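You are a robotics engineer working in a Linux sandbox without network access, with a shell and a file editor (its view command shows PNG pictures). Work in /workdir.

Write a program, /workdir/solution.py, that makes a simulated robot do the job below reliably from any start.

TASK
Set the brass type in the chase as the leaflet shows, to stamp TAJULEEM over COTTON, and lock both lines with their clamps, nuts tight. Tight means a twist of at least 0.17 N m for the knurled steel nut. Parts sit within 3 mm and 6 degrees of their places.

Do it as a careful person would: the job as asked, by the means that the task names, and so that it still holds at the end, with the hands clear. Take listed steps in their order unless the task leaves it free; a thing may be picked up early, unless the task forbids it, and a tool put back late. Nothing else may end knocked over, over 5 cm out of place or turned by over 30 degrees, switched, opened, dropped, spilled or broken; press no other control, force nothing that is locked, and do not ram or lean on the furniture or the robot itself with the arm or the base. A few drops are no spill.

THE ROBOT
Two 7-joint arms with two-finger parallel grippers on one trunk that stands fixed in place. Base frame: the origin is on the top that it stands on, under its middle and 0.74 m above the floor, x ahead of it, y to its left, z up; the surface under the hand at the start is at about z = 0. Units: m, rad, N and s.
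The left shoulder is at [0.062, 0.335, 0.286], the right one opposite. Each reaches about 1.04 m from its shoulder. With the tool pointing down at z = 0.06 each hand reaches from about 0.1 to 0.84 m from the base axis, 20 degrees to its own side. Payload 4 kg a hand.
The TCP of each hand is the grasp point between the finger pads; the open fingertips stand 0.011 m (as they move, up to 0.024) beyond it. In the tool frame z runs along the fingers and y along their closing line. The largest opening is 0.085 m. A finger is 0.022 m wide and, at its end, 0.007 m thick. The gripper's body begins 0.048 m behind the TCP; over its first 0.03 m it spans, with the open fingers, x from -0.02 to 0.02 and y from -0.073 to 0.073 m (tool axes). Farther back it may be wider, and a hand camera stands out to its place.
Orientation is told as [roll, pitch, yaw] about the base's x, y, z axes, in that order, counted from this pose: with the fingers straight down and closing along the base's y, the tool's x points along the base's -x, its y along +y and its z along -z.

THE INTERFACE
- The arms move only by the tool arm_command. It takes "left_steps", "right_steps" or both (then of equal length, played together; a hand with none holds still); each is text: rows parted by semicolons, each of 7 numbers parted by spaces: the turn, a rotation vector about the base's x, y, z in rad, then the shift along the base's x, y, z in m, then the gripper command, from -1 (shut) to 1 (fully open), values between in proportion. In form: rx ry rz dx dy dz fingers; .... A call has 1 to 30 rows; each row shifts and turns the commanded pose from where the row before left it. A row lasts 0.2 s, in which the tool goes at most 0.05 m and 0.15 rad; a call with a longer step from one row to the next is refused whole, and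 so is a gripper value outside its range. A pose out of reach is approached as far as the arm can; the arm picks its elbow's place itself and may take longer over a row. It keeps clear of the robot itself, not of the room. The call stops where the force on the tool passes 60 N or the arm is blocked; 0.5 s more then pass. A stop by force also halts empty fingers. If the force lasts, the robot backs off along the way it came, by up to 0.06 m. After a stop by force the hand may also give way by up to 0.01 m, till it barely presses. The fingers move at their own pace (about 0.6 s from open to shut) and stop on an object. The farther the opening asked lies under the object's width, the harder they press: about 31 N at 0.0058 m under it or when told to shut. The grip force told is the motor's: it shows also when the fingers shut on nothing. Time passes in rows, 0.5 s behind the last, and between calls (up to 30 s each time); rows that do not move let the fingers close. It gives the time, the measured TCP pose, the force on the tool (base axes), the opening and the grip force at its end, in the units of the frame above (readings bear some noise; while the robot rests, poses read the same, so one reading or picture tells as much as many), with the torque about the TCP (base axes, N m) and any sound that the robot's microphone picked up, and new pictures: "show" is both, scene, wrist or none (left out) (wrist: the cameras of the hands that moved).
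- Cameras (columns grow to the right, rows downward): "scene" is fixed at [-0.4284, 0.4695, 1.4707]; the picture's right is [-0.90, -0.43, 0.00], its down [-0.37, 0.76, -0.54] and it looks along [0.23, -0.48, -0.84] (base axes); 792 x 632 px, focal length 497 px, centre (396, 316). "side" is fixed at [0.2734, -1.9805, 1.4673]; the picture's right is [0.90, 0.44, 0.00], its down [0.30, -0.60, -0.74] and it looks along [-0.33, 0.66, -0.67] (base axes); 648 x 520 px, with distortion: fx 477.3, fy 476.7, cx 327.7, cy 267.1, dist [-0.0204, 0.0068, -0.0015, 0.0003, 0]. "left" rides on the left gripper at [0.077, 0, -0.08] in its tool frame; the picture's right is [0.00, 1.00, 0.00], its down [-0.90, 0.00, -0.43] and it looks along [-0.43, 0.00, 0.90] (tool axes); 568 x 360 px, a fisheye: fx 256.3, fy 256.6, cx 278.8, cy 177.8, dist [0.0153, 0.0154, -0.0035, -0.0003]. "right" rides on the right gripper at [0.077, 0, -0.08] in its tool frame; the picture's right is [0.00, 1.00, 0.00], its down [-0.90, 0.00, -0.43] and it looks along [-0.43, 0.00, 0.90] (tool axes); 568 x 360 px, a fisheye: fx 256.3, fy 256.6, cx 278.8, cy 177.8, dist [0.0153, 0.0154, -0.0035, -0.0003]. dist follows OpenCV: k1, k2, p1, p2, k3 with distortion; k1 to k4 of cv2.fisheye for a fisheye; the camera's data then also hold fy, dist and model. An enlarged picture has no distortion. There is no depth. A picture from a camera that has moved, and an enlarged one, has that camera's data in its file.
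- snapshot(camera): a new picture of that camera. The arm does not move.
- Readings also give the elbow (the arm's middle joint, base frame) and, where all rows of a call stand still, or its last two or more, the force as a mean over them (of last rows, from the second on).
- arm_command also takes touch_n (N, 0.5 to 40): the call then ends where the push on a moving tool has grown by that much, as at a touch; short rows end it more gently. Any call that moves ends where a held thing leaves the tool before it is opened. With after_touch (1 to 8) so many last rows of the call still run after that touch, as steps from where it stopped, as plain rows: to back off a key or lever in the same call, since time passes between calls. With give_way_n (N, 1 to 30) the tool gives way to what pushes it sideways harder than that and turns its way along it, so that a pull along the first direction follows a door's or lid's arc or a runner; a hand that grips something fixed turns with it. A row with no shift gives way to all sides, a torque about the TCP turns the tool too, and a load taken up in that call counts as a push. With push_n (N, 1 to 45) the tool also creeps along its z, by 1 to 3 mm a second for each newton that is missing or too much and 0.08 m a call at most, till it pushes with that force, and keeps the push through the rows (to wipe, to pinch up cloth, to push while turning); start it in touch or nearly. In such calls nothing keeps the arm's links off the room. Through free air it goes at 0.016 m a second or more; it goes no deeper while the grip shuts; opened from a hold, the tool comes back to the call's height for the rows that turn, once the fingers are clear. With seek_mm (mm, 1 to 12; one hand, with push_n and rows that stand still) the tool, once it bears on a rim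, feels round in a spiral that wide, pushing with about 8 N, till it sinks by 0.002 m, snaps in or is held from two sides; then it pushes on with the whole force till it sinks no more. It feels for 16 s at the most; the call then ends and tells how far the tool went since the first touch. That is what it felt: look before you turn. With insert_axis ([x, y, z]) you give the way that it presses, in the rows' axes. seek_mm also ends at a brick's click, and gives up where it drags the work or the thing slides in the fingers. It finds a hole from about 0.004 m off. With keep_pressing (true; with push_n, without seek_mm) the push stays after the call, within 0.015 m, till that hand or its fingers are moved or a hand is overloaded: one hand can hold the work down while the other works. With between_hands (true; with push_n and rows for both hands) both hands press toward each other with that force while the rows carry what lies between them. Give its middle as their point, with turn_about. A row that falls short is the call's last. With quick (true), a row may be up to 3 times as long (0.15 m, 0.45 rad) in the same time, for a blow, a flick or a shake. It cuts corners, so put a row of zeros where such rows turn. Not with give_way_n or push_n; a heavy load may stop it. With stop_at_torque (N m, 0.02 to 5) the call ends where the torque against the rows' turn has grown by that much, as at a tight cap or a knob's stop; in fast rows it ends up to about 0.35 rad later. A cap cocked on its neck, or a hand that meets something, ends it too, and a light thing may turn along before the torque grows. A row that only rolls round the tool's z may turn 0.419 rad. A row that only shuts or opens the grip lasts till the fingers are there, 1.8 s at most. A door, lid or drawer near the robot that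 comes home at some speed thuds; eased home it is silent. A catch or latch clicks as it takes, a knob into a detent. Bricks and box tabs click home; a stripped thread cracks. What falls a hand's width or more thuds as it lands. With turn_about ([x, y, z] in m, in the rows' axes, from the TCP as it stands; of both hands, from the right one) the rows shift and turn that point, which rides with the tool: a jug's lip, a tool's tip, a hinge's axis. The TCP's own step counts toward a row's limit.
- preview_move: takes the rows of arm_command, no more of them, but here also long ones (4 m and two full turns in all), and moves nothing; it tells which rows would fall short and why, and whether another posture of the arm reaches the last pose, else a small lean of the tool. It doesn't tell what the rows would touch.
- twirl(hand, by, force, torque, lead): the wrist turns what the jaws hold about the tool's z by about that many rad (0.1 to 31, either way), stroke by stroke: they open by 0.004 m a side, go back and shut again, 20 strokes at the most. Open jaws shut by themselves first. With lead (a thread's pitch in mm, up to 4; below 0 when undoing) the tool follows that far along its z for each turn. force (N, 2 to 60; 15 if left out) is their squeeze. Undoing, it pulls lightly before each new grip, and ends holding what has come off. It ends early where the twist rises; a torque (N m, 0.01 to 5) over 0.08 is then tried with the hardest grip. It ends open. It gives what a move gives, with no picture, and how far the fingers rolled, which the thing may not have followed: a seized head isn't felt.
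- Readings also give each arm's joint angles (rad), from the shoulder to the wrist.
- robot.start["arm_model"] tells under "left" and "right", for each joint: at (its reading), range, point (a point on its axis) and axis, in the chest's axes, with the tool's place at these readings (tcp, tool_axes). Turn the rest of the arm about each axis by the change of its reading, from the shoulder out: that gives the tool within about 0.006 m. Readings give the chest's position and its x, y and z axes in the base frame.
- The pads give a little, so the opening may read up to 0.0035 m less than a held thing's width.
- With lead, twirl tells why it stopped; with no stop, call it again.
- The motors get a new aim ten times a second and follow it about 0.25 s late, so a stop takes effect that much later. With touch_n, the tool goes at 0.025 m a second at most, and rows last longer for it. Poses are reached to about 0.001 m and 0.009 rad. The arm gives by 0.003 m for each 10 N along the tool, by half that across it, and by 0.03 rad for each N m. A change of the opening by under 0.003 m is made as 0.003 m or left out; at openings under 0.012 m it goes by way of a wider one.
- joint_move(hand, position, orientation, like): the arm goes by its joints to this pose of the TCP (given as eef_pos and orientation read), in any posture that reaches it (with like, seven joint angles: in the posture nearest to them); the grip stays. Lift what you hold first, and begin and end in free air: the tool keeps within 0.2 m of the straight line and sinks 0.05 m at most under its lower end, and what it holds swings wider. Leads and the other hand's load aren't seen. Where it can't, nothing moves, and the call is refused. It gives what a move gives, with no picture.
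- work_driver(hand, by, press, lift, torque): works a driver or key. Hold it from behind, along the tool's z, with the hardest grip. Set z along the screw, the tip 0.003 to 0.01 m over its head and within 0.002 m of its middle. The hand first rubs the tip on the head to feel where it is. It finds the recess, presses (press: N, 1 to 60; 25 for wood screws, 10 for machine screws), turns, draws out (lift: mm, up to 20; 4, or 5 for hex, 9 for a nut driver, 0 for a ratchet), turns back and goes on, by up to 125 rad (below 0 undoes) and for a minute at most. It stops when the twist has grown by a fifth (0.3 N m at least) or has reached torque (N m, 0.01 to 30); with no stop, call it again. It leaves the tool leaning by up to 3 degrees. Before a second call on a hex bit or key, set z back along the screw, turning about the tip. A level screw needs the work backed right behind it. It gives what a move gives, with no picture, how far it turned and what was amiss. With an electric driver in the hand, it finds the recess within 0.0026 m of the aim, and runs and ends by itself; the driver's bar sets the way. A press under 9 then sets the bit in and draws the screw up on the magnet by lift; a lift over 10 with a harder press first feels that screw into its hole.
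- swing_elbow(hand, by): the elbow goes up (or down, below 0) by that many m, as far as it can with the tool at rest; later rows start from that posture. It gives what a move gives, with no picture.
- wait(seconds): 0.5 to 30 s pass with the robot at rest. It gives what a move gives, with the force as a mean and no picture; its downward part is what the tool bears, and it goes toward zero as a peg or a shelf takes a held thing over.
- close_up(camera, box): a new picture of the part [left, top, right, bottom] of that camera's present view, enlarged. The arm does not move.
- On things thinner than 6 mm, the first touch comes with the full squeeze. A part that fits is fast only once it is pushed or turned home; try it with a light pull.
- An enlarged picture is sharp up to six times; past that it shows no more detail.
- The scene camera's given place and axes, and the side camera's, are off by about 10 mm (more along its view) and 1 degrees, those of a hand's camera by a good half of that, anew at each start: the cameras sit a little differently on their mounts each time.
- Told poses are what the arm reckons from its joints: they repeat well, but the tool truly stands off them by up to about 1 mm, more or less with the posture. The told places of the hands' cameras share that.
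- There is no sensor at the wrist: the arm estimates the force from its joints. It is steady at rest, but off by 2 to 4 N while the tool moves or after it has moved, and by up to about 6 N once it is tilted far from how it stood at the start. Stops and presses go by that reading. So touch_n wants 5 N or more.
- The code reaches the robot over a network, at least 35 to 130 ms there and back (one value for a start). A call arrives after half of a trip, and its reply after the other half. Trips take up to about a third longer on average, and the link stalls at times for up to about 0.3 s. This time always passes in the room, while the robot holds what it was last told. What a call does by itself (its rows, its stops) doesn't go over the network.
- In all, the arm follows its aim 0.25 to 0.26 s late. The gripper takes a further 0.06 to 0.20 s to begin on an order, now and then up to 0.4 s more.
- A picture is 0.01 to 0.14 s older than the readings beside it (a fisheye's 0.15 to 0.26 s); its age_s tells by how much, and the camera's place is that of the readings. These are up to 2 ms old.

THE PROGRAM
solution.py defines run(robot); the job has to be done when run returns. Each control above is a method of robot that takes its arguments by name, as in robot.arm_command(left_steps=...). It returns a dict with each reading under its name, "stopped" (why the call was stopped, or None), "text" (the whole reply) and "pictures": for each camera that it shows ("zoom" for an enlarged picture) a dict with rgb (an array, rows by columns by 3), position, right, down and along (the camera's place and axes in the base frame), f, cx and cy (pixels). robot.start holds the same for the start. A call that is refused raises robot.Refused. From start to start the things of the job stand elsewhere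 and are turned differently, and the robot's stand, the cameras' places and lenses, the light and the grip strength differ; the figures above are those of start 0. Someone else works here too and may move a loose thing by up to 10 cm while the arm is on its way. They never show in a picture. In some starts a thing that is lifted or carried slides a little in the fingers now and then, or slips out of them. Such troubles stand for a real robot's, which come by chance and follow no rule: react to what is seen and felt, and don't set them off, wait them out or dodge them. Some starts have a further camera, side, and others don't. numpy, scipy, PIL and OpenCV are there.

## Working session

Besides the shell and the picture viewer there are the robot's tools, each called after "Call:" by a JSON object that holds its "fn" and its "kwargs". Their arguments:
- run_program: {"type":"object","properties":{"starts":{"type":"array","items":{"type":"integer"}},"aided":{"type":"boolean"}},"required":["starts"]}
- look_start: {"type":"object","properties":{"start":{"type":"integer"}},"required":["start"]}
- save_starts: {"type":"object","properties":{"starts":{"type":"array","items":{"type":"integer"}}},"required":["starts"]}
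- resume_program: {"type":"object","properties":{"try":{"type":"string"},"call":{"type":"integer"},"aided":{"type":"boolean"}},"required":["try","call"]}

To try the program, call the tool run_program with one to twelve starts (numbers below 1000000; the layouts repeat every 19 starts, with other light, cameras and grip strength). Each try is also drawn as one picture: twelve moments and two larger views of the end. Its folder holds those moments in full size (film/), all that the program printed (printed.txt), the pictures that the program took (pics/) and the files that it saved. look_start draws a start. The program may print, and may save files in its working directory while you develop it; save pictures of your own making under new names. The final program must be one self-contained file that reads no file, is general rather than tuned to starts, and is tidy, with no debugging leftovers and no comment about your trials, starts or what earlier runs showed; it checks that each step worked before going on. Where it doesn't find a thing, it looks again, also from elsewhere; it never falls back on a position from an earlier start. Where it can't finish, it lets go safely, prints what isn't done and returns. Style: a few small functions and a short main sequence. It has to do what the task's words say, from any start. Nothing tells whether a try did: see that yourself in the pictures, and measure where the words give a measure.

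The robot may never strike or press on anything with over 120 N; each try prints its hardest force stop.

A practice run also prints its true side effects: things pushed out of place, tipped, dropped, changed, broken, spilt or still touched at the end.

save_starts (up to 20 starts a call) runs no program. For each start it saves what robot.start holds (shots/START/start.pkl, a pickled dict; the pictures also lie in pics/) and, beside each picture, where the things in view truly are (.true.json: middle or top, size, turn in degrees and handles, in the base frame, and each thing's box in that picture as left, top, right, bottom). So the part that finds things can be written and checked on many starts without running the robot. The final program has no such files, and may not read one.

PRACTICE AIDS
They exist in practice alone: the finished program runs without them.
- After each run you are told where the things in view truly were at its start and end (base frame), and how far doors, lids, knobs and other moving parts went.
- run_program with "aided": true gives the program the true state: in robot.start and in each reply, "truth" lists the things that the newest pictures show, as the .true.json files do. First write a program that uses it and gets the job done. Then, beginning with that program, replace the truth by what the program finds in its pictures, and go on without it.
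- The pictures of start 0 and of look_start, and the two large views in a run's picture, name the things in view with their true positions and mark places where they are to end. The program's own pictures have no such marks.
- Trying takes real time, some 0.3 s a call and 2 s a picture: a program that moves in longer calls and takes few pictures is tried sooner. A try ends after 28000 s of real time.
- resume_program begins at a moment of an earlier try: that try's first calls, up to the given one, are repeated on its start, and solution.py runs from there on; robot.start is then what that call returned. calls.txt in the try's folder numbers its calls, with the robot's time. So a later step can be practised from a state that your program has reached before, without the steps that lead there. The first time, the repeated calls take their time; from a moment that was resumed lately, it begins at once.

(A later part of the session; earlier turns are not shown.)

```bash
cd /workdir; cat src/h_handle.py
```

```text
# ---------------------------------------------------------------- choosing a hold

PITCH, TIGHT, PROBE = 1 * MM, 0.17, 0.7    # the thread, the least twist in N m, the turn that tests it
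SLACK = 4 * MM    # between each open finger and the part
Plan = collections.namedtuple('Plan', 'cost arm grip width goal')


def finger_points(width, slack):
    """Points on the outside of the fingers, in the tool's frame."""
    ys = width / 2 + slack + np.array([0, 4, 8]) * MM
    return grid(np.linspace(-0.011, 0.011, 7), [*ys, *-ys], tip_reach(width) - np.array([0, 4, 8, 13, 19, 26]) * MM)


def hand_points(width):
    """Points on the open fingers, and a little way outside the rest of the hand."""
    links = grid([-0.022, 0.022], np.array([-1, -0.5, 0.5, 1]) * (width / 2 + 0.04), [-0.008, -0.03])
    body = [(x, y, z) for x, y in circle(0, 0, 0.05) for z in -np.arange(0.085, 0.25, 0.018)]
    return np.r_[finger_points(width, SLACK) * [1.1, 1, 1], links, HAND_POINTS[4:24] * [1.12, 1.12, 1] + [0, 0, 0.006], body]


def closing_lines(part):
    """How the fingers may close: along one of the part's axes, or level on the edges of a tilted part.

    Gives each line, a direction across it, and how far above the part's middle the pads are of use.
    """
    up = part.pose[2, :3]
    lines = [(np.eye(3)[k], np.eye(3)[k - 1], 1) for k in range(2 if part.name == 'clamp' else 3)]
    if np.abs(up).max() < 0.97:
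        lines += [(line / norm(line), up, 2 * MM) for line in np.cross(up, np.eye(3)) if norm(line) > 0.4]
    return lines


def holds(part):
    """For each way that the hand may point: poses of the tool in the part's frame, and how poorly each holds."""
    shape = part.shape
    cloud = shape.cloud - shape.middle
    for (line, across, top), sign, angle in itertools.product(closing_lines(part), (1, -1), np.arange(0, 360, 10)):
        y = sign * line
        z = Rotation.from_rotvec(np.radians(angle) * y).apply(across)
        if part.pose[2, :3] @ z > -0.48:
            continue
        turn, width = np.c_[np.cross(y, z), y, z], 2 * np.abs((shape.corners - shape.middle) @ y).max()
        face = (cloud[(np.abs(cloud @ y) < 0.76 * MM) & (cloud @ z > -top)] @ turn)[:, ::2]
        face = np.unique(face.round(5), axis=0)
        offsets = grid(np.arange(-24, 25, 1.0) * MM, face[:, 1].min() + np.arange(3, 17) * MM)
        apart = face - offsets[:, None]
        touching = (np.abs(apart[..., 0]) < 0.011) & (apart[..., 1] < 0)
        area = 2.25 * touching.sum(1) + 1e-3
        poor = 60 / area + 20 * np.abs(touching @ face[:, 0] * 2.25 / area) + 12 * np.abs(offsets[:, 0])
        poses = np.tile(frame(), (len(offsets), 1, 1))
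        poses[:, :3, :3] = turn
        poses[:, :3, 3] = shape.middle + (offsets - [0, tip_reach(width)]) @ turn[:, ::2].T
        firm = area > 55
        if shape.name == 'nut' and abs(y[2]) < 0.7:    # the pads meet a round rim only in its middle
            firm &= (np.abs(offsets[:, 0]) < 6 * MM) & (offsets[:, 1] > (2 - 3.5 * abs(z[2])) * MM)
        order = np.flatnonzero(firm)[np.argsort(poor[firm])]
        for spin in np.radians(np.arange(0, 90 if shape.name == 'nut' and part.pose[2, 2] > 0.97 else 1, 10)):
            yield frame(turn=spin * EZ) @ poses[order], poor[order], width


def best_plan(room, part, goals, suits, extra=None):
    """The easiest way to take a part to one of the goals, which differ only in place and bearing."""
    plans = []
    for grips, poor, width in holds(part):
        fit = suits(goals[0] @ grips, width)
        if fit.any():
            fit[fit] = room.free(all_moved(part.pose @ grips[fit], hand_points(width)), part.views).all(1)
        if fit.any():
            shut = all_moved(part.pose @ grips[fit], finger_points(width, 0))
            fit[fit] = (outside(room.solids(room.chase), shut, 0.8 * MM) & (shut[..., 2] > 0)).all(1)
        if fit.any():
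            grip = grips[fit.argmax()]
            for arm in room.arms:
                costs = poor[fit.argmax()] + room.effort(arm, (part.pose @ grip)[None]) + room.effort(arm, goals @ grip)
                costs += room.doubt * room.chance.random(len(goals)) + (0 if extra is None else extra(goals @ grip, width))
                plans.append(Plan(costs.min(), arm, grip, width, goals[costs.argmin()]))
    for plan in sorted([plan for plan in plans if plan.cost < 8], key=lambda plan: plan.cost):
        if room.route(plan.arm, part.pose @ plan.grip, frame(0.03 * EZ) @ plan.goal @ plan.grip) is not None:
            return plan
    return None


def seating_plan(room, part, slot):
    """A plan that takes a part straight to its slot, with the hand upright and clear of the type before it."""
    def suits(tools, width):
        local = inv(room.chase @ slot.pose) @ tools
        upright = local[:, 2, 2] < -0.999
        if part.name == 'nut':
            return upright & (norm(local[:, :2, 3], axis=1) < 0.1 * MM)
        tips = all_moved(local, finger_points(width, 0))
        return (upright & (np.abs(local[:, 1, 1]) > 0.999) & (tips[..., 0].max(1) < part.shape.high[0] - 2.2 * MM)
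                & (tips[..., 2].min(1) > (RAILS + 1.9) * MM - slot.pose[2, 3]))

    goals = room.chase @ slot.pose @ part.shape.alike
    plans = [best_plan(room, part, group, suits) for group in ([goals] if part.name == 'nut' else goals[:, None])]
    return min(filter(None, plans), key=lambda plan: plan.cost, default=None)


def resting_poses(part, turn_over):
    """How a part may be put down on the bench, in order of choice: upright, as it lies, or on a side.

    It may be left leaning the way it lay, but so little that it settles on the side that is meant.
    """
    up, shape = part.pose[2, :3], part.shape
    lying = np.eye(3)[np.abs(up).argmax()] * np.sign(up[np.abs(up).argmax()])
    upright = max((pose[:3, 2] for pose in shape.alike), key=up.__matmul__)
    choices = [EX, EY, lying] if turn_over or up @ upright < -0.7 else [upright, lying]
    for axis in (axis for axis in choices if np.abs(axis) @ shape.size < 0.03):
        lean = up - (up @ axis) * axis
        if norm(lean) > 0.2:
            safe = 0.5 / np.max(np.abs(lean) / shape.size) / (np.abs(axis) @ shape.size)
            axis = axis + lean * min(safe, 0.5 / norm(lean), 1 / max(up @ axis, 0.01))
        pose = frame()
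        pose[:3, :3] = Rotation.align_vectors([EZ], [axis])[0].as_matrix()
        yield frame([*-moved(pose, shape.middle)[:2], -moved(pose, shape.corners)[:, 2].min()]) @ pose


def next_effort(room, sites, rest):
    """What it will cost to stand a part up from each site or, if it stands, to take it to the chase."""
    lean = rest[:3, 2] * [1, 1, 0]
    lies = norm(lean) > 0.7
    fingers, closing = -EZ - lies * lean, rest[:3, int(abs(rest[2, 1]) < 0.7)]
    turn = Rotation.align_vectors([fingers, closing], [EZ, EY], [100, 1])[0].as_rotvec()
    hands, over_chase = sites @ backed(frame(0.015 * EZ, turn), 0.015), room.chase @ frame(0.04 * EZ)[None] @ DOWN
    costs = [room.effort(arm, hands @ flip) + (0 if lies else room.effort(arm, over_chase @ flip))
             for arm in room.arms for flip in (frame(), frame(turn=np.pi * EZ))]
    return np.minimum(np.min(costs, axis=0), 3) + 2 * norm((sites - room.chase)[:, :3, 3], axis=1)


def shifting_plan(room, part, turn_over):
    """A plan that takes a part to a bare spot near the chase."""
    part.views += filter(None, [room.look(part.middle, HIGH, 0.12, along(-EZ))])
    view = room.look(tiles(room, [0], [-0.1])[0], HIGH, 0.2, along(-EZ))
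    if view is None:
        return None
    views = [view, view.arm.view()]
    spots = moved(room.middle, grid(np.arange(-6, 7) * 0.04, [-0.2, -0.17, -0.14, -0.11, -0.09, 0.09], [0]))
    disc = np.array([(*point, 2 * MM) for scale in (0.2, 0.45, 0.7, 1) for point in circle(0, 0, scale, 16)])
    spots = spots[room.free(spots[:, None] + disc * [*[0.022 + part.shape.size[0] / 2] * 2, 1], views).all(1)]
    sites = np.array([frame(spot, yaw * EZ) for spot in spots for yaw in np.arange(12) * np.pi / 6])

    def suits(tools, width):
        return all_moved(tools, hand_points(width))[..., 2].min(1) > BENCH_TOP + 1.5 * MM

    def extra(awkward, tools, width):
        return awkward + 9 * ~room.free(all_moved(tools, hand_points(width)), views).all(1)

    plans = (best_plan(room, part, sites @ rest, suits, functools.partial(extra, next_effort(room, sites, rest)))
             for rest in resting_poses(part, turn_over) if len(sites))
    return next(filter(None, plans), None)


# ---------------------------------------------------------------- handling

def reach(room, arm, pose):
    if not room.travel(arm, pose):
        raise Trouble(f'the {arm.name} hand did not get there')


def backed(pose, distance):
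    return pose @ frame(-distance * EZ)


def withdraw(arm):
    """Draws the fingers straight back, and a leaning hand then upward."""
    back = backed(arm.pose, 0.035)
    arm.follow([back, frame(0.05 * norm(back[:2, 2]) * EZ) @ back], pace=0.03)


def check_hold(part, plan):
    least = part.shape.size.min() if part.fallen else plan.width
    if not least - 4 * MM < plan.arm.opening < plan.width + 3 * MM:
        raise Trouble(f'the {part.name} is not in the fingers')


def take(room, part, plan):
    """Picks a part up, after a last look from right above it."""
    arm = plan.arm
    arm.grip = plan.width + 2 * SLACK
    reach(room, arm, backed(part.pose @ plan.grip, 0.035))
    view = arm.view(part.middle, 0.02 + part.shape.size[0] / 2)
    seen = fitted(part, [view], SLIGHT, room.solids(room.chase), on_bench=not part.fallen)
    print('take', arm.name, round(plan.cost, 2), 'seen', round(seen.score, 2), ((seen.middle - part.middle) / MM).round(1))  # DEV
    if seen.score < (0.2 if part.fallen else 0.45):
        raise Trouble(f'the {part.name} is no longer where it was')
    goal = frame((seen.middle - part.middle) * [1, 1, 0]) @ part.pose @ plan.grip
    arm.follow([backed(goal, 0.022)], rest=0)
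    arm.follow([goal], rest=2, touch_n=9)
    if not near(arm.pose, goal, 2 * MM, 0.03):
        raise Trouble(f'the fingers met something beside the {part.name}')
    room.load, room.sightings = (part, plan), [other for other in room.sightings if norm(other.middle - part.middle) > 0.012]
    arm.set_grip(0)
    print('gripped', round(arm.opening / MM, 1), round(plan.width / MM, 1), (inv(goal) @ arm.pose)[:3, 3].round(4))  # DEV
    check_hold(part, plan)
    if not arm.follow([frame(0.02 * EZ) @ arm.pose], pace=0.02, rest=0, touch_n=20):
        let_go(room, arm)
        raise Trouble(f'the {part.name} is caught')


def in_hand(room, part, plan):
    """Where the part sits in the fingers, as a picture shows it."""
    arm = plan.arm
    expected = part.at(arm.pose @ inv(plan.grip))
    check_hold(part, plan)
    view = arm.view(expected.middle, 0.02 + part.shape.size[0] / 2)
    tries = [expected, match(part.face, view, expected.pose @ part.face.pose, 8 * MM)]
    return max((fitted(guess, [view], GRIPPED, on_bench=False) for guess in tries), key=lambda part: part.score)


def loosen_grip(arm):
    arm.set_grip(min(max(arm.opening, 0.012) + 2 * SLACK + 2 * MM, WIDEST))


def let_go(room, arm):
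    loosen_grip(arm)
    room.load = None
    withdraw(arm)


def put_down(room, part, plan):
    """Stands the part in the hand on the bench."""
    arm, tool = plan.arm, plan.goal @ plan.grip
    reach(room, arm, frame(0.03 * EZ) @ tool)
    check_hold(part, plan)
    arm.follow([frame(2 * MM * EZ) @ tool], touch_n=7)
    arm.feel(-EZ, 8 * MM)
    let_go(room, arm)
    room.sightings.append(Part(part.face, plan.goal, 1.0))


def way_out(room, part):
    """Where to draw a part that can't be gripped: along the chase, or on the bench away from what is next to it."""
    x, y, _ = moved(inv(room.chase), part.middle)
    if abs(x) < CHASE.high[0] and abs(y) < CHASE.high[1]:
        return room.chase[:3, 0] * (-1 if x > -0.045 else 1)
    place, ring = part.middle * [1, 1, 0], np.c_[circle(0, 0, 0.022, 24), np.zeros(24)]
    way = room.free(place + ring + 3 * MM * EZ, part.views) @ ring + 0.05 * (room.chase[:3, 3] * [1, 1, 0] - place)
    return way / norm(way)


def drag(room, part):
    """Draws a part a little way along under the shut fingertips."""
    way, cloud = way_out(room, part), moved(part.pose, part.shape.cloud)
    top = cloud[norm((cloud - part.middle)[:, :2], axis=1) < 13 * MM, 2].max() + 1 * MM
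    poses = [frame([*part.middle[:2], top + tip_reach(0)], (np.arctan2(way[1], way[0]) + turn) * EZ) @ DOWN
             for turn in (-np.pi / 2, np.pi / 2)]
    cost, arm, pose = min(((room.effort(arm, pose[None])[0], arm, pose) for arm in room.arms for pose in poses),
                          key=lambda choice: choice[0])
    if cost > 8:
        raise Trouble(f'the {part.name} is out of reach')
    arm.grip = 1 * MM
    reach(room, arm, backed(pose, 0.03))
    arm.follow([backed(pose, 2 * MM)], touch_n=8)
    if arm.feel(-EZ, 10 * MM):
        arm.follow([frame(15 * MM * way) @ arm.aim], pace=0.004, touch_n=15)
    withdraw(arm)


class Target:
    """The pose of the tool that brings the part, as it is held, into its slot; found while hovering near it."""

    def __init__(self, room, part, plan, back=0):
        arm = plan.arm
        reach(room, arm, frame((0.042 - plan.goal[2, 3]) * EZ - back * MM * room.chase[:3, 0]) @ plan.goal @ plan.grip)
        held = in_hand(room, part, plan)
        self.chase, fit = chase_below(room, arm, held)
        slid = inv(arm.pose @ inv(plan.grip)) @ held.pose
        print('aim', round(held.score, 2), (slid[:3, 3] / MM).round(1), np.degrees(turn_of(slid)).round(1), 'chase', round(fit, 2), ((inv(room.chase) @ self.chase)[:3, 3] / MM).round(1), np.degrees(turn_of(inv(room.chase) @ self.chase)).round(2))  # DEV
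        if held.score < 0.45 or fit < 0.3:
            raise Trouble(f'the {part.name} could not be made out over the chase')
        self.goal = self.chase @ inv(room.chase) @ plan.goal
        if near(slid, frame(), 1, 0.03):
            self.tool = frame(moved(self.goal, part.shape.middle) - held.middle) @ arm.pose
        else:
            self.tool = self.goal @ inv(held.pose) @ arm.pose
        if not outside(room.solids(self.chase), moved(self.tool, finger_points(plan.width, 0)), 0.3 * MM).all():
            raise Trouble(f'the {part.name} has slid too far in the fingers')

    def at(self, *offset):
        """The tool's pose, shifted by some mm along the chase's axes."""
        return frame(self.chase[:3, :3] @ offset * MM) @ self.tool

    def height(self, arm):
        return (arm.pose - self.tool)[2, 3] / MM

    def report(self, arm, what):  # DEV
        print(' ', what, ((inv(self.chase) @ arm.pose - inv(self.chase) @ self.tool)[:3, 3] / MM).round(1), arm.force.round(1))  # DEV


def chase_below(room, arm, cover):
    return chase_seen(arm.view(moved(arm.pose, [0.05, 0, 0.05]), 0.1), room.chase, room.covers(room.chase) + [cover])


def lower(arm, target, x, name):
    """Lowers what the hand holds until it bears on the floor of the channel."""
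    arm.follow([target.at(x, 0, 2)], touch_n=8)
    felt = arm.feel(-EZ, 8 * MM)
    target.report(arm, 'floor')  # DEV
    if not felt or target.height(arm) > 4:
        arm.follow([target.at(x, 0, 34)])
        raise Trouble(f'the {name} did not go in')


def seat_type(room, part, plan):
    """Lowers a piece into its channel and slides it up to the piece before it."""
    arm, target, forward = plan.arm, Target(room, part, plan, back=5), room.chase[:3, 0]
    arm.follow([target.at(-5, 0, 28)])
    lower(arm, target, -5, part.name)
    height = target.height(arm) + 1.4
    arm.follow([target.at(-5, 0, height)], rest=0)
    arm.follow([target.at(-0.5, 0, height)], pace=0.003)
    arm.feel(forward, 5 * MM)
    target.report(arm, 'slid')  # DEV
    arm.follow([frame(-1 * MM * forward - 1.8 * MM * EZ) @ arm.aim])
    let_go(room, arm)


def onto_stud(room, part, plan):
    """Lowers a clamp or a nut until the stud is in its hole."""
    arm, top = plan.arm, STUD_TOP - (plan.goal - room.chase)[2, 3] / MM
    for x, y in [(0, 0), (0, 0), *circle(0, 0, 1.5, 4)]:
        target = Target(room, part, plan)
        arm.follow([target.at(x, y, top + 4)])
        arm.feel(-EZ, 9.6 * MM)
        target.report(arm, 'stud')  # DEV
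        if target.height(arm) < top - 1.2 and (part.name == 'nut' or in_hand(room, part, plan).pose[2, 2] > 0.998):
            return target
    raise Trouble(f'the {part.name} did not go onto its stud')


def seat_clamp(room, part, plan):
    lower(plan.arm, onto_stud(room, part, plan), 0, part.name)
    let_go(room, plan.arm)


def roll_range(room, arm):
    """How far back and ahead the hand can roll where it is."""
    turns = np.arange(-70, 71) / 10
    gaps = room.clearance(np.array([arm.pose @ frame(turn=turn * EZ) for turn in [0, *turns]]))
    barred = turns[(gaps[1:] < min(0.012, gaps[0] - 0.002)) | (np.abs(turns + arm.roll) > 2.85)]
    return barred[barred < 0].max() + 0.1, barred[barred > 0].min() - 0.1


def roll(arm, angle, depth=0.0, **options):
    return arm.follow([arm.aim @ frame(s * depth * EZ, s * angle * EZ) for s in np.arange(1, 9) / 8], **options)


def is_tight(arm, slack):
    """Turns on in small steps. A nut is tight when it takes the twist and the pads ride over its knurl."""
    readings = []
    for _ in range(10):
        roll(arm, PROBE / 10)
        readings.append((arm.twist - slack, arm.opening))
    twists, openings = np.transpose(readings)
    print('  twists', round(slack, 2), twists.round(2), (openings * 1e4 - 200).round())  # DEV
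    return twists.max() > 1.2 * TIGHT and np.abs(np.diff(openings)).sum() > 1.2 * MM


def seat_nut(room, part, plan):
    """Puts a nut on its stud and screws it down, stroke by stroke, until two holds in a row find it tight."""
    arm = plan.arm
    place = moved(onto_stud(room, part, plan).goal, [0, 0, 5 * MM + tip_reach(plan.width)])
    room.load, turned, proofs = None, 0.0, 0
    while proofs < 2 and turned < 14 * 2 * np.pi:
        loosen_grip(arm)
        arm.follow([frame(place - arm.aim[:3, 3]) @ arm.aim], rest=0)
        roll(arm, max(roll_range(room, arm)[0], -1.2 if proofs else -5))
        slack, stroke = arm.twist, 0.2 if proofs else np.clip(roll_range(room, arm)[1] - PROBE, 0, 4)
        arm.set_grip(0)
        check_hold(part, plan)
        roll(arm, stroke, 1 * MM + PITCH * stroke / (2 * np.pi))
        proofs = proofs + 1 if is_tight(arm, slack) else 0
        turned += stroke + PROBE
    let_go(room, arm)
    if proofs < 2:
        raise Stuck('a nut does not get tight')


# ---------------------------------------------------------------- checking

def shows_in(slot, room, chase, view):
    """Whether a picture shows the part in its slot."""
    expected = slot.at(chase @ slot.pose)
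    others = [part for part in room.solids(chase) if not near(part.pose, expected.pose, 1 * MM, 0.1)]
    seen = fitted(expected, [view], LOOSE / 2, others, on_bench=False)
    off = inv(expected.pose) @ seen.pose  # DEV
    print('sits', slot.name, round(seen.score, 2), (off[:3, 3] / MM).round(1), np.degrees(turn_of(off)).round(1))  # DEV
    return seen.score > (0.5 if slot.name == 'clamp' else 0.65) and near(seen.pose, expected.pose, 2 * MM, 0.07)


def misplaced(room, slots):
    """The slots in which the part does not show from any of several sides."""
    for sight in ([0, 0.2, -1], [0.3, -0.2, -1], [-0.3, 0, -1]):
        unseen, slots = list(slots), []
        while unseen:
            middle = unseen[0].middle
            view = look_by_chase(room, moved(room.chase, middle + 0.01 * EZ), LOOK, 0.07, sight)
            close = [slot for slot in unseen if norm(slot.middle - middle) < 0.06]
            unseen = [slot for slot in unseen if slot not in close]
            slots += [slot for slot in close if not (view and shows_in(slot, room, room.chase, view))]
    return slots


def sits_right(room, arm, slot):
    """Whether the part shows in its slot, from where the hand is or else from farther off."""
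    part = slot.at(room.chase @ slot.pose)
    chase, view = chase_below(room, arm, part)[0], arm.view(part.middle, 0.02 + part.shape.size[0] / 2)
    return shows_in(slot, room, chase, view) or not misplaced(room, [slot])
```

```bash
cd /workdir; cat src/f_room.py src/z_main.py
```

```text
# ---------------------------------------------------------------- getting about

SWEEP = 0.062    # fingertips clear all that lies on the bench at this height of the TCP
LEAFLET = 0.21, 0.29, 1.75    # half width, height and slope
TRAY_WALL = 0.011
LOOK, HIGH = 0.17, 0.38    # distances of a close look and of an overview
HAND_POINTS = np.r_[
    grid([-0.011, 0.011], [-0.025, 0.025], [0.02]), grid([-0.02, 0.02], [-0.07, 0, 0.07], [-0.02, -0.07]),
    grid([0.06, 0.1], [-0.025, 0.025], [-0.06, -0.1]), grid([0.09], [-0.05, 0.05], [-0.15, -0.19]),
    [(x, y, z) for x, y in circle(0, 0, 0.045, 6) for z in (-0.1, -0.2, -0.33)]]


class Room:
    """The two arms and the tall things that they have to keep away from."""

    def __init__(self, robot):
        self.robot = robot
        self.arms = [Arm(robot, name) for name in ('left', 'right')]
        self.middle = self.leaflet = self.chase = None
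        self.sightings, self.filled, self.load = [], [], None
        self.doubt, self.chance = 0.0, np.random.default_rng(0)

    def clearance(self, poses):
        """How far the hand is, in each pose, from the leaflet, the robot's columns and the work place's borders."""
        points = all_moved(poses, HAND_POINTS)
        x, y, z = np.moveaxis(moved(inv(self.middle), points), -1, 0)
        side, back, up = np.moveaxis(moved(inv(self.leaflet), points), -1, 0)
        gaps = [np.max([np.abs(side) - LEAFLET[0], (up - LEAFLET[2] * back) / 2, z - LEAFLET[1]], axis=0),
                np.max([0.54 - x, (z - LEAFLET[2] * (y - 0.07)) / 2, z - LEAFLET[1]], axis=0),
                np.maximum(0.49 - x, z - 0.07), x + 0.6, 0.38 - y, points[..., 0] + 0.1,
                norm(points[..., :2], axis=-1) - np.where(z < 0.15, 0.065, 0.045)]
        gaps += [norm(points[..., :2] - arm.shoulder[:2], axis=-1) - 0.055 for arm in self.arms]
        return np.min(gaps, axis=(0, 2))

    def empty_slots(self):
        return [slot for slot in SLOTS if slot not in self.filled]

    def wanted(self):
        """The faces by which the missing parts may be known, for each material."""
        missing = [slot.shape for slot in self.empty_slots()]
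        faces = [face for face in FACES if face.shape in missing + BLOCKS]
        return {shape.material: [face for face in faces if face.shape.material == shape.material] for shape in missing}

    def covers(self, chase):
        """The parts that are in their slots."""
        return [slot.at(chase @ slot.pose) for slot in self.filled]

    def solids(self, chase):
        return [Part(CHASE.faces[0], chase), *self.covers(chase)]

    def free(self, points, views):
        """Which points are in open air: above everything, or with bare bench or tray showing behind them."""
        free = points[..., 2] > 0.08
        points = points[~free]
        height = points[..., 2] - BENCH_TOP
        lowness = np.max([sampled(view.lowness, view.pixels(points), cv2.INTER_NEAREST) for view in views], axis=0)
        tallest = np.where(moved(inv(self.middle), points)[..., 0] > 0.46, 0.08, 0.04)
        floor = np.choose(lowness, [tallest, TRAY_WALL, 0])
        on_chase = (np.abs(moved(inv(self.chase), points)[..., :2]) < CHASE.high[:2] + 4 * MM).all(-1)
        clear = height > np.where(on_chase, 0, floor) + 1.2 * MM
        clear[on_chase] &= outside(self.solids(self.chase), points[on_chase], 1.2 * MM)
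        free[~free] = clear
        return free

    def effort(self, arm, poses):
        """What it costs to bring the hand to each pose; 9 and more where it can't be done."""
        strain, gap = arm.strain(poses), self.clearance(poses)
        turn = np.arccos(np.clip((np.einsum('nij,ij->n', poses[:, :3, :3], arm.pose[:3, :3]) - 1) / 2, -1, 1))
        lean = np.arccos(np.clip(-poses[:, 2, 2], -1, 1))
        barred = (strain > 1) | (gap < 0.004) | (lean > 1.15) | (not arm.usable)
        return (9 * barred + 0.5 * np.minimum(strain, 1) + 15 * np.maximum(0.03 - gap, 0)
                + np.maximum(lean, 3 * lean - 1.6) + (0.4 if arm.parked else 0.07 * turn))

    def route(self, arm, start, goal):
        """The lowest path from one pose to another that is clear and in reach, or None."""
        for height, inward in itertools.product((SWEEP + 0.02, 0.15, 0.23, 0.33), (0, 0.1)):
            above = [start.copy(), goal.copy()]
            for pose in above:
                if pose[2, 3] < height:
                    toward = (arm.shoulder - pose[:3, 3]) * [1, 1, 0]
                    pose[:3, 3] += inward * toward / norm(toward) + (height - pose[2, 3]) * EZ
            roll = arm.roll if start is arm.pose else arm.posture(start)[2]
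            path = np.concatenate([arm.way(start, above[0]), arm.wound_way(*above, roll), arm.way(above[1], goal)])
            gap, stretch = self.clearance(path), arm.posture(path)[0]
            if gap.min() > min(0.015, gap[0] - 0.002, gap[-1] - 0.002) and stretch.max() < 0.722:
                return path
        return None

    def park(self, arm):
        goal = frame(arm.shoulder * [1, 1, 0] + [0.52, 0, 0.66], -0.8 * EY) @ frame(turn=np.pi * EZ) @ DOWN
        path = self.route(arm, arm.pose, goal)
        if path is None or not arm.follow(path, rest=0):
            out = arm.wrist(arm.pose) * [1, 1, 0]
            ease = np.clip(0.42 - norm(out), -0.06, 0.06) * out / norm(out)
            arm.follow([frame(ease + max(z - arm.pose[2, 3], 0) * EZ) @ arm.pose for z in (0.16, 0.45)])
        if arm.pose[2, 3] > 0.15:
            arm.untwist(goal)
        if arm.pose[2, 3] < 0.4:
            raise Trouble(f'the {arm.name} arm could not get out of the way')
        arm.parked = True

    def travel(self, arm, goal):
        """Brings one hand to a pose in free air, after parking the other; tells whether it got there."""
        for other in self.arms:
            if other is not arm and not other.parked:
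                self.park(other)
        for again in (False, True):
            if (again or abs(arm.joints[2]) > 1.3) and not self.load:
                self.park(arm)
            path, last = self.route(arm, arm.pose, goal), arm.parked or self.load
            if path is not None:
                arm.parked = False
                arm.follow(path, rest=2)
                if arm.settle(goal):
                    return True
            if last:
                break
        return False

    def look(self, point, distance, radius, cost, arms=None):
        """An enlarged picture of a point; cost(rays, poses) rates the lines of sight."""
        poses = LOOKING.copy()
        rays = np.einsum('nij,nj->ni', poses[:, :3, :3], SIGHTS)
        poses[:, :3, 3] = point - distance * rays - poses[:, :3, :3] @ LENS
        lowest = (poses[:, 2, :3] @ HAND_POINTS.T).min(1) + poses[:, 2, 3]
        arms = arms or self.arms
        costs = np.array([self.effort(arm, poses) + cost(rays, poses) + 9 * (lowest < 0.05) for arm in arms])
        for _ in range(6):
            which, best = np.unravel_index(costs.argmin(), costs.shape)
            arms[which].grip = WIDEST
            if costs[which, best] < 9 and self.travel(arms[which], poses[best]):
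                return arms[which].view(point, radius)
            costs[which, norm(poses[:, :3, 3] - poses[best, :3, 3], axis=1) < 0.05] = 99
        return None


def looking_poses():
    """Turns of the tool, each with a line of sight in the tool's frame that passes above the fingers."""
    leans = [(0, 0, 0)] + [(size * np.cos(a), size * np.sin(a), 0) for size in (0.3, 0.6) for a in np.arange(8) * np.pi / 4]
    turns = [frame(turn=lean) @ frame(turn=yaw * EZ) @ DOWN for lean in leans for yaw in np.arange(12) * np.pi / 6]
    sights = np.array([(0, 0, 1), (-0.22, 0, 1), (-0.47, 0, 1), (-0.2, 0.45, 1), (-0.2, -0.45, 1)])
    sights /= norm(sights, axis=1, keepdims=True)
    return np.repeat(turns, len(sights), axis=0), np.tile(sights, (len(turns), 1))


LOOKING, SIGHTS = looking_poses()


def along(direction, weight=2.0):
    return lambda rays, poses: weight * norm(rays - np.divide(direction, norm(direction)), axis=1)


def aside(view, point):
    """Rates lines of sight to a point by how well they pair with that of a view."""
    first = (point - view.pose[:3, 3]) / norm(point - view.pose[:3, 3])
    return lambda rays, poses: 4 * np.abs(norm(rays - first, axis=1) - 0.46) + 1 + rays[:, 2]


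# ---------------------------------------------------------------- the job

LINES = {CHANNEL: [*'TAJULEEM'], -CHANNEL: ['spacer', *'COTTON', 'spacer']}
ATTEMPTS = 15
PLAY = 0.15    # mm left between neighbours


def layout():
    """The parts at their poses in the chase, in the leaflet's order."""
    places = []
    for y, names in LINES.items():
        widths = np.array([SHAPES[name].size[0] / MM + PLAY for name in names])
        places += [(name, x, y, FLOOR) for name, x in zip(names, STOP - widths.cumsum() + widths / 2)]
    places += [('clamp', STUD - HOLE, y, FLOOR) for y in LINES] + [('nut', STUD, y, FLOOR + TAIL) for y in LINES]
    return [Part(SHAPES[name].faces[0], frame(np.multiply(place, MM))) for name, *place in places]


SLOTS = layout()


def empty_hand(room):
    """After a mishap: puts back what is still in the fingers, and draws the hand up."""
    if room.load:
        part, plan = room.load
        try:
            check_hold(part, plan)
            put_down(room, part, plan._replace(goal=part.pose))
        except Trouble:
            let_go(room, plan.arm)
    for arm in room.arms:
        if arm.pose[2, 3] < SWEEP:
            withdraw(arm)


def stand_clear(room):
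    with contextlib.suppress(Trouble, room.robot.Refused):
        empty_hand(room)
        for arm in room.arms:
            if room.chase is not None and not arm.parked:
                room.park(arm)


def shift(room, part, turn_over=False):
    """Carries a part to a bare spot on the bench."""
    plan = shifting_plan(room, part, turn_over)
    print('shift', turn_over, plan and plan.goal[:3, 3].round(3))  # DEV
    if plan is None:
        if part.fallen or room.doubt:
            drag(room, part)
        raise Trouble(f'there is no way to take hold of the {part.name}')
    take(room, part, plan)
    put_down(room, part, plan)


def clear_chase(room, shape):
    """Carries a part that lies loose on the chase to the bench."""
    for failures in range(8):
        part, room.doubt = find_fallen(room, shape, room.chase[:3, 3], 0.11, 0.06), 0.15 * failures
        if part is None:
            return
        try:
            shift(room, part)
        except Trouble as trouble:
            print('Trying again:', trouble)
            empty_hand(room)


def undo_knocked(room):
    """Takes each unlocked line apart again, as far as the first part that is out of place."""
    for y in LINES:
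        line = [slot for slot in room.filled if slot.middle[1] * y > 0]
        wrong = misplaced(room, line) if line and line[-1].name != 'nut' else []
        while set(wrong) & set(line):
            print('unlocking', line[-1].name)  # DEV
            room.filled.remove(line[-1])
            clear_chase(room, line.pop().shape)


def recover(room, shape, places):
    """After a mishap: empties the hand, clears the chase, and looks at the bench round the hand and some places."""
    places = [arm.pose[:3, 3] * [1, 1, 0] for arm in room.arms if not arm.parked] + places
    empty_hand(room)
    clear_chase(room, shape)
    undo_knocked(room)
    survey(room, places)


def advance(room, slot, tries, afresh):
    """Brings a part to its slot; or first to a bare spot, if the hand can't do it in one go or is to begin afresh."""
    part, room.doubt = find(room, slot.name), 0.1 * tries
    plan = part.name == slot.name and not part.fallen and not afresh and seating_plan(room, part, slot)
    try:
        if not plan:
            return shift(room, part, turn_over=part.name == 'block' and tries % 2)
        take(room, part, plan)
        {'clamp': seat_clamp, 'nut': seat_nut}.get(slot.name, seat_type)(room, part, plan)
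        if not sits_right(room, plan.arm, slot):
            raise (Stuck if slot.name == 'nut' else Trouble)(f'the {slot.name} does not sit right')
        room.filled.append(slot)
    except Trouble as trouble:
        print('Trying again:', trouble)
        recover(room, SHAPES.get(part.name, slot.shape), [part.middle])
        raise


def fill_chase(room):
    tries, failures = collections.Counter(), 0
    while room.empty_slots():
        slot = room.empty_slots()[0]
        if tries[slot] == ATTEMPTS:
            raise Stuck(f'the {slot.name} could not be set')
        try:
            advance(room, slot, tries[slot], afresh=failures % 4 == 3)
            failures = 0
        except Trouble:
            failures += 1
        tries[slot] += 1


def get_ready(room):
    find_chase(room)
    for arm in room.arms:
        arm.usable = calibrate(room, arm) or calibrate(room, arm)
    if room.chase is None:
        raise Stuck('the chase could not be measured')


def run(robot):
    room = Room(robot)
    try:
        get_ready(room)
        fill_chase(room)
        wrong = misplaced(room, SLOTS)
        print('Out of place: ' + ', '.join(slot.name for slot in wrong) if wrong else 'Both lines are locked.')
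    except (Stuck, Trouble, robot.Refused) as reason:
        print(f'Stopped, as {reason}. Not done:', ', '.join(slot.name for slot in room.empty_slots()))
    stand_clear(room)
```

```bash
cd /workdir; cat src/a_base.py src/g_search.py; cat dev/short.sh dev/ed.py dev/try1.py dev/dragtest.py; ls runs 2>/dev/null | tail; ls
```

```text
"""Sets two lines of brass type in a chase and locks them with clamps and nuts."""
import collections
import contextlib
import functools
import itertools

import cv2
import numpy as np
from scipy.spatial.transform import Rotation, Slerp

MM = 0.001
EX, EY, EZ = np.eye(3)
inv, norm = np.linalg.inv, np.linalg.norm


class Trouble(Exception):
    """A step did not work out; the message says how."""


class Stuck(Exception):
    """The job can't go on; the message says why."""


# ---------------------------------------------------------------- geometry

def frame(place=(0, 0, 0), turn=(0, 0, 0)):
    pose = np.eye(4)
    pose[:3, :3] = Rotation.from_rotvec(turn).as_matrix()
    pose[:3, 3] = place
    return pose


def moved(pose, points):
    return np.asarray(points) @ pose[:3, :3].T + pose[:3, 3]


def all_moved(poses, points):
    return np.einsum('nij,kj->nki', poses[:, :3, :3], points) + poses[:, None, :3, 3]


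def turn_of(pose):
    return Rotation.from_matrix(pose[:3, :3]).as_rotvec()


def yaw_of(pose):
    return np.arctan2(pose[1, 0] - pose[0, 1], pose[0, 0] + pose[1, 1])


def wrapped(angle):
    return (angle + np.pi) % (2 * np.pi) - np.pi


def near(pose, other, distance, angle):
    between = inv(pose) @ other
    return norm(between[:3, 3]) < distance and norm(turn_of(between)) < angle


def grid(*axes):
    return np.stack(np.meshgrid(*axes, indexing='ij'), -1).reshape(-1, len(axes))


def crosses(start, ends, boxes):
    """Tells for each end whether the line to it passes through one of the boxes."""
    t = (boxes[:, :, None] - start) / (ends - start + 1e-12)
    enter, leave = t.min(1).max(-1), t.max(1).min(-1)
    return ((enter < leave) & (enter < 1) & (leave > 0)).any(0)


def within(points, boxes, margin=0.0):
    points = points[..., None, :]
    return ((points > boxes[:, 0] - margin) & (points < boxes[:, 1] + margin)).all(-1).any(-1)


DOWN = frame(turn=np.pi * EY)


# ---------------------------------------------------------------- finding the chase

def chase_in(view):
    """The rough pose of the chase: a grey oblong of its size with bench on both sides."""
    points = plan_points(frame([0.4, 0, RAILS * MM]), 0.5, 0.8, 2 * MM)
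    grey = cv2.morphologyEx(np.uint8(view.material_at(points) == STEEL), cv2.MORPH_CLOSE, np.ones((3, 3)))
    grey = cv2.morphologyEx(grey, cv2.MORPH_OPEN, np.ones((15, 15)))
    for outline in cv2.findContours(grey, cv2.RETR_EXTERNAL, cv2.CHAIN_APPROX_SIMPLE)[0]:
        (x, y), size, angle = cv2.minAreaRect(outline)
        if (np.abs(2 * MM * np.sort(size)[::-1] - CHASE.size[:2]) < [0.022, 0.018]).all():
            pose = frame([*points[round(y), round(x), :2], BENCH_TOP], np.radians(angle + 90 * np.argmax(size)) * EZ)
            beside = moved(pose, grid(np.linspace(-0.08, 0.08, 5), [-0.07, 0.07], [0]))
            if np.mean(view.material_at(beside) == BENCH) > 0.5:
                return pose
    return None


def find_chase(room):
    """Looks for the chase and the leaflet behind it, turning the raised hands until both show."""
    views = []
    for roll in (None, 0, 1.6, -1.6, 2.8, -2.8):
        for arm in room.arms:
            if roll is not None:
                lift = np.clip(0.4 - arm.pose[2, 3], 0, 0.1) * EZ
                arm.follow([frame(s * lift) @ arm.pose @ frame(turn=s * (roll - arm.roll) * EZ) for s in (0.5, 1)])
            views.append(arm.view())
        poses = [pose @ frame(turn=turn * EZ) for pose in map(chase_in, views) if pose is not None for turn in (0, np.pi)]
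        score, room.leaflet, room.middle = max(((*find_leaflet(pose, views), pose) for pose in poses),
                                               key=lambda found: found[0], default=(0, None, None))
        if score > 0.7:
            return
    raise Stuck('the chase was not found')


def find_leaflet(middle, views):
    """Finds the leaflet by its foot, a long straight border of the bench's green behind the chase."""
    step, found = 0.005, []
    x, y = np.meshgrid(np.arange(-49, 50) * step, np.arange(-4, 5) * step)
    pattern = np.where(np.abs(x) < LEAFLET[0], np.sign(y), -1.0 * (y < 0.011)).astype(np.float32)
    for yaw in np.radians(np.arange(-16, 17, 2)):
        plane = middle @ frame([0, 0.15, 0.02], yaw * EZ)
        points = plan_points(plane, 0.55, 0.13, step)
        materials = np.array([view.material_at(points) for view in views])
        covered = np.where((materials == BENCH).any(0), -1, (materials != UNSEEN).any(0)).astype(np.float32)
        _, score, _, (column, row) = cv2.minMaxLoc(cv2.matchTemplate(covered, pattern, cv2.TM_CCORR))
        found.append((score / np.abs(pattern).sum(), frame(points[row + 4, column + 49], yaw_of(plane) * EZ)))
    return max(found, key=lambda pair: pair[0])


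def calibrate(room, arm):
    """Finds how the hand's camera sits on its mount, and where the chase is, from pictures all round it."""
    start = room.middle if room.chase is None else room.chase
    bearing = np.arctan2(*(start[:3, 3] - arm.shoulder)[1::-1])
    views = []
    for yaw, side, lean, distance in [(0.9, 0, 0, 0.19), (2, 1, 0, 0.27), (3.1, 0, 0.6, 0.24), (4.2, -1, 0, 0.22),
                                      (5.3, 0, 0.3, 0.2)]:
        turn = (frame(turn=(bearing + yaw) * EZ) @ frame(turn=-lean * EY) @ DOWN)[:3, :3]
        sight = along(turn @ [-0.22, 0.45 * side, 1])
        views.append(room.look(moved(start, [0, 0, RAILS * MM]), distance, 0.125, arms=[arm],
                               cost=lambda rays, poses: sight(rays, poses) + 2 * norm(poses[:, :3, :3] - turn, axis=(1, 2))))
    views = [view for view in views if view]

    def placed(x, view):
        return view.pose @ frame(x[:3], x[3:6]) @ inv(view.pose) @ start @ frame([x[6], x[7], 0], x[8] * EZ)

    if len(views) < 3:
        return False
    blurs = np.repeat([8, 6, 4, 3, 2, 1.4, 1, 0.6, 0.4, 0.3], 2)
    x = align(CHASE, views, placed, np.repeat([0.006, 0.012, 0.01, 0.05], [3, 3, 2, 1]), blurs)
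    arm.camera_fix = arm.camera_fix @ inv(frame(x[:3], x[3:6]))
    poses = [start @ frame([x[6], x[7], 0], (x[8] + turn) * EZ) for turn in (0, np.pi)]
    fits = [np.mean([chase_seen(view, pose)[1] for view in views]) for pose in poses]
    print(arm.name, 'calibration', np.round(fits, 3), (x[:3] / MM).round(1), np.degrees(x[3:6]).round(2))  # DEV
    if max(fits) > 0.4 and room.chase is None:
        room.chase = poses[np.argmax(fits)]
    return max(fits) > 0.4


def chase_seen(view, chase, covers=()):
    """Where one view takes the chase to be, and how well it fits there."""
    def placed(x, _):
        return chase @ frame(x[:3], x[3:])

    spread = np.repeat([1.5 * MM, 0.004], 3)
    pose = placed(align(CHASE, [view], placed, spread, (1.5, 1.5, 1, 1, 0.6, 0.4, 0.3, 0.25), covers), view)
    return pose, edge_share(view, pose, CHASE, covers)


# ---------------------------------------------------------------- searching the bench

NEIGHBOUR = 0.39    # beyond this, along the chase, brass that bears no letter belongs to other work
# Where to look from above, in the chase's frame: first nowhere, then all over the bench, then farther out.
SEARCHES = [((), ()), ((0.39, 0.13, -0.13, -0.39), (-0.19, 0.07)), ((-0.48, -0.25, 0, 0.25, 0.45), (-0.3, -0.07, 0.15))]


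def survey(room, middles):
    """Notes all the parts that show from high above some points."""
    for middle in middles:
        view = room.look(middle, HIGH, 0.18, along(-EZ))
        if view:
            found = spot(view, middle, 0.27, room.wanted(), room.solids(room.chase))
            room.sightings = distinct(room.sightings + [part for part in found if belongs(room, part)])


def belongs(room, part):
    x, y, _ = moved(inv(room.middle), part.middle)
    return abs(x) < 0.58 and -0.42 < y < 0.32 and room.clearance(frame(part.middle + 0.03 * EZ)[None] @ DOWN) > -0.06


def tiles(room, xs, ys):
    points = moved(room.middle, np.reshape([(x, y, 0) for k, x in enumerate(xs) for y in ys[::(-1) ** k]], (-1, 3)))
    return np.maximum(points, [0.14, -9, -9])


def examine(room, sighting, slant):
    """A close look at a thing from about above and from aside; a fallen sort is read from all sides."""
    point, radius, faces = sighting.middle, 0.028 + sighting.shape.size[0] / 2, room.wanted()[sighting.shape.material]
    top = room.look(point, LOOK, radius, along([*slant * room.chance.uniform(-1, 1, 2), -1]))
    if top is None:
        return None
    wide = [top.arm.view()]
    guess = guesses(top, point, faces, 20 * MM)[0]
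    if guess.score < 0.5:
        return None
    second = room.look(guess.middle, LOOK, radius, aside(top, guess.middle), [top.arm])
    part = second and identify([top, second], guess.middle, faces)
    if not part or part.score < SURE:
        return None
    wide.append(top.arm.view())
    if part.name == 'block':
        looks = (room.look(part.middle, LOOK, radius, along(-plane[:3, 2] - EZ, 4)) for plane in sides(part))
        part = next(filter(None, (read_sides(part, view, faces) for view in looks if view)), part)
    part.views += wide
    return part


def look_by_chase(room, point, distance, radius, sight):
    """An enlarged picture of a point, whose camera's place is set right by the chase, if that shows."""
    wide = room.look(point, distance, 0.125, along(room.chase[:3, :3] @ sight, 4))
    if wide is None:
        return None
    seen, fit = chase_seen(wide, room.chase, room.covers(room.chase))
    view = wide.arm.view(point, radius) if radius < 0.125 else wide
    if fit > 0.25:
        view.told = room.chase @ inv(seen) @ view.told
    return view


def looks_round(room, point, distance, radius):
    sights = [(0, 0, -1), (0.45, 0.3, -1), (-0.45, 0.3, -1)]
    return list(filter(None, (look_by_chase(room, point, distance, radius, sight) for sight in sights)))


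def find_fallen(room, shape, middle, half_x, half_y):
    """Finds a part that lies any way up within some distance of a point, by its edges."""
    plane, known = frame([*middle[:2], 0.025], turn_of(room.chase)), room.solids(room.chase)
    far = looks_round(room, plane[:3, 3], 0.33, 0.125)
    rough = far and locate(plain_shape(shape), far, known, plan_points(plane, half_x, half_y, 0.8 * MM).reshape(-1, 3))
    print('located', shape.name, rough and (round(rough.score, 2), (moved(inv(room.chase), rough.middle) / MM).round(1), rough.pose[2, :3].round(2)))  # DEV
    close = rough and rough.score > 0.35 and looks_round(room, rough.middle, LOOK, 0.02 + shape.size[0] / 2)
    if not close:
        return None
    turns = grid([0, 1, 2, 3], [0, 2]) * np.pi / 2 if shape.material == BRASS else [(0, 0)]
    poses = [frame(rough.middle, turn_of(rough.pose)) @ frame(turn=a * EX) @ frame(turn=b * EZ) @ frame(-shape.middle)
             for a, b in turns]
    part = max((fitted(Part(shape.faces[0], pose), close, covers=known, on_bench=False, shake=0.3 * MM) for pose in poses),
               key=lambda part: part.score)
    print('  close', round(part.score, 2), (moved(inv(room.chase), part.middle) / MM).round(1), part.pose[2, :3].round(2))  # DEV
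    room.robot.note('fallen', room.robot.n, shape.name, shape.size, part.pose, part.score)  # DEV
    part.views, part.fallen = close + far + [close[-1].arm.view()], True
    return part if part.score > (0.3 if shape.name == 'nut' else 0.36) else None


def find(room, name):
    """Finds a loose part, or else a fallen sort that can't be read; searches the bench anew if need be."""
    shape = SHAPES[name]
    for xs, ys in SEARCHES:
        survey(room, tiles(room, xs, ys))
        examined, unread, unclear = [], [], []
        while True:
            left = [part for part in room.sightings if part.shape.material == shape.material
                    and (part.name in (name, 'block') or xs and not part.views)
                    and all(norm(part.middle - place) > 8 * MM for place in examined)]
            if not left:
                break
            sighting = min(left, key=lambda part: part.rank() + (part.name != name))
            room.sightings.remove(sighting)
            part = examine(room, sighting, slant=0.3 if xs else 0)
            examined += [thing.middle for thing in (sighting, part) if thing]
            print('examined', sighting.name, sighting.middle.round(3), round(sighting.score, 2), '->', part and (part.name, round(part.score, 2)))  # DEV
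            if part is None:
                unclear.append(sighting)
                survey(room, [sighting.middle] if sighting.name == name and sighting.score > 0.8 else [])
            elif part.name == name:
                return part
            else:
                room.sightings.append(part)
                unread += [part] * bool(part.name == 'block' and moved(inv(room.chase), part.middle)[0] < NEIGHBOUR)
        if unread:
            return unread[0]
    places = [(room.chase[:3, 3], 0.11, 0.06)] + [(part.middle, 0.03, 0.03) for part in sorted(unclear, key=Part.rank)[:6]]
    part = next(filter(None, (find_fallen(room, shape, *place) for place in places)), None)
    if part is None:
        raise Stuck(f'no {name} was found')
    return part
#!/bin/bash
cd /workdir; R=$(cd runs; ls -d $1_*)
python3 dev/story.py $R | grep -v -E '^[0-9]+[A-Za-z]+@[0-9]+: [A-Za-z]+ [LR][0-9.]+ $' | cut -c1-700; python3 dev/ends.py $R
def sub(f,a,b):
    f='/workdir/'+f; s=open(f).read(); assert s.count(a)==1,(f,a,s.count(a)); open(f,'w').write(s.replace(a,b))
def cut(f,a,b,new):
    f='/workdir/'+f; s=open(f).read(); i=s.index(a); j=s.index(b,i) if b else len(s); open(f,'w').write(s[:i]+new+s[j:])


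_run, _Room, _get_ready, _advance = run, Room, get_ready, advance
def Room(robot):
    return resumed(robot)[0] if STATE else _Room(Logged(robot))
def get_ready(room):
    if not STATE: _get_ready(room)
LAST = 20
def advance(room, slot, tries, afresh):
    k = SLOTS.index(slot)
    if k >= LAST: raise Stuck('practice ends here')
    if tries == 0: print('==', k, slot.name, 'call', room.robot.n, 'cpu', round(_time.process_time())); save_state(room, k)
    room.now = k, tries
    _advance(room, slot, tries, afresh)
    if len(room.filled) == 20: print('== 20 call', room.robot.n); save_state(room, 20)
def run(robot):
    _run(robot)
    print(' ' * 3000)


def run(robot):
    room = Room(Logged(robot)); get_ready(room)
    for name in ['nut', 'clamp', 'spacer', 'J', 'M']:
        part = find(room, name); way = way_out(room, part)
        try: drag(room, part)
        except Trouble as t: print(t)
        room.sightings = []; survey(room, [part.middle])
        room.sightings = [s for s in room.sightings if norm(s.middle - part.middle) < 0.04]
        after = examine(room, room.sightings[0], 0.3)
        print('DRAG', name, way.round(2), after and (after.name, ((after.middle - part.middle) / MM).round(1), after.pose[2, :3].round(2)))
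        room.sightings = []
    stand_clear(room); print(' ' * 3000)
036_start26
036_start27
036_start28
036_start42
037_start39
037_start41
037_start45
037_start46
037_start47
037_start61
__pycache__
dev
m1.png
m2.png
pics
runs
shots
solution.py
src
start0
```

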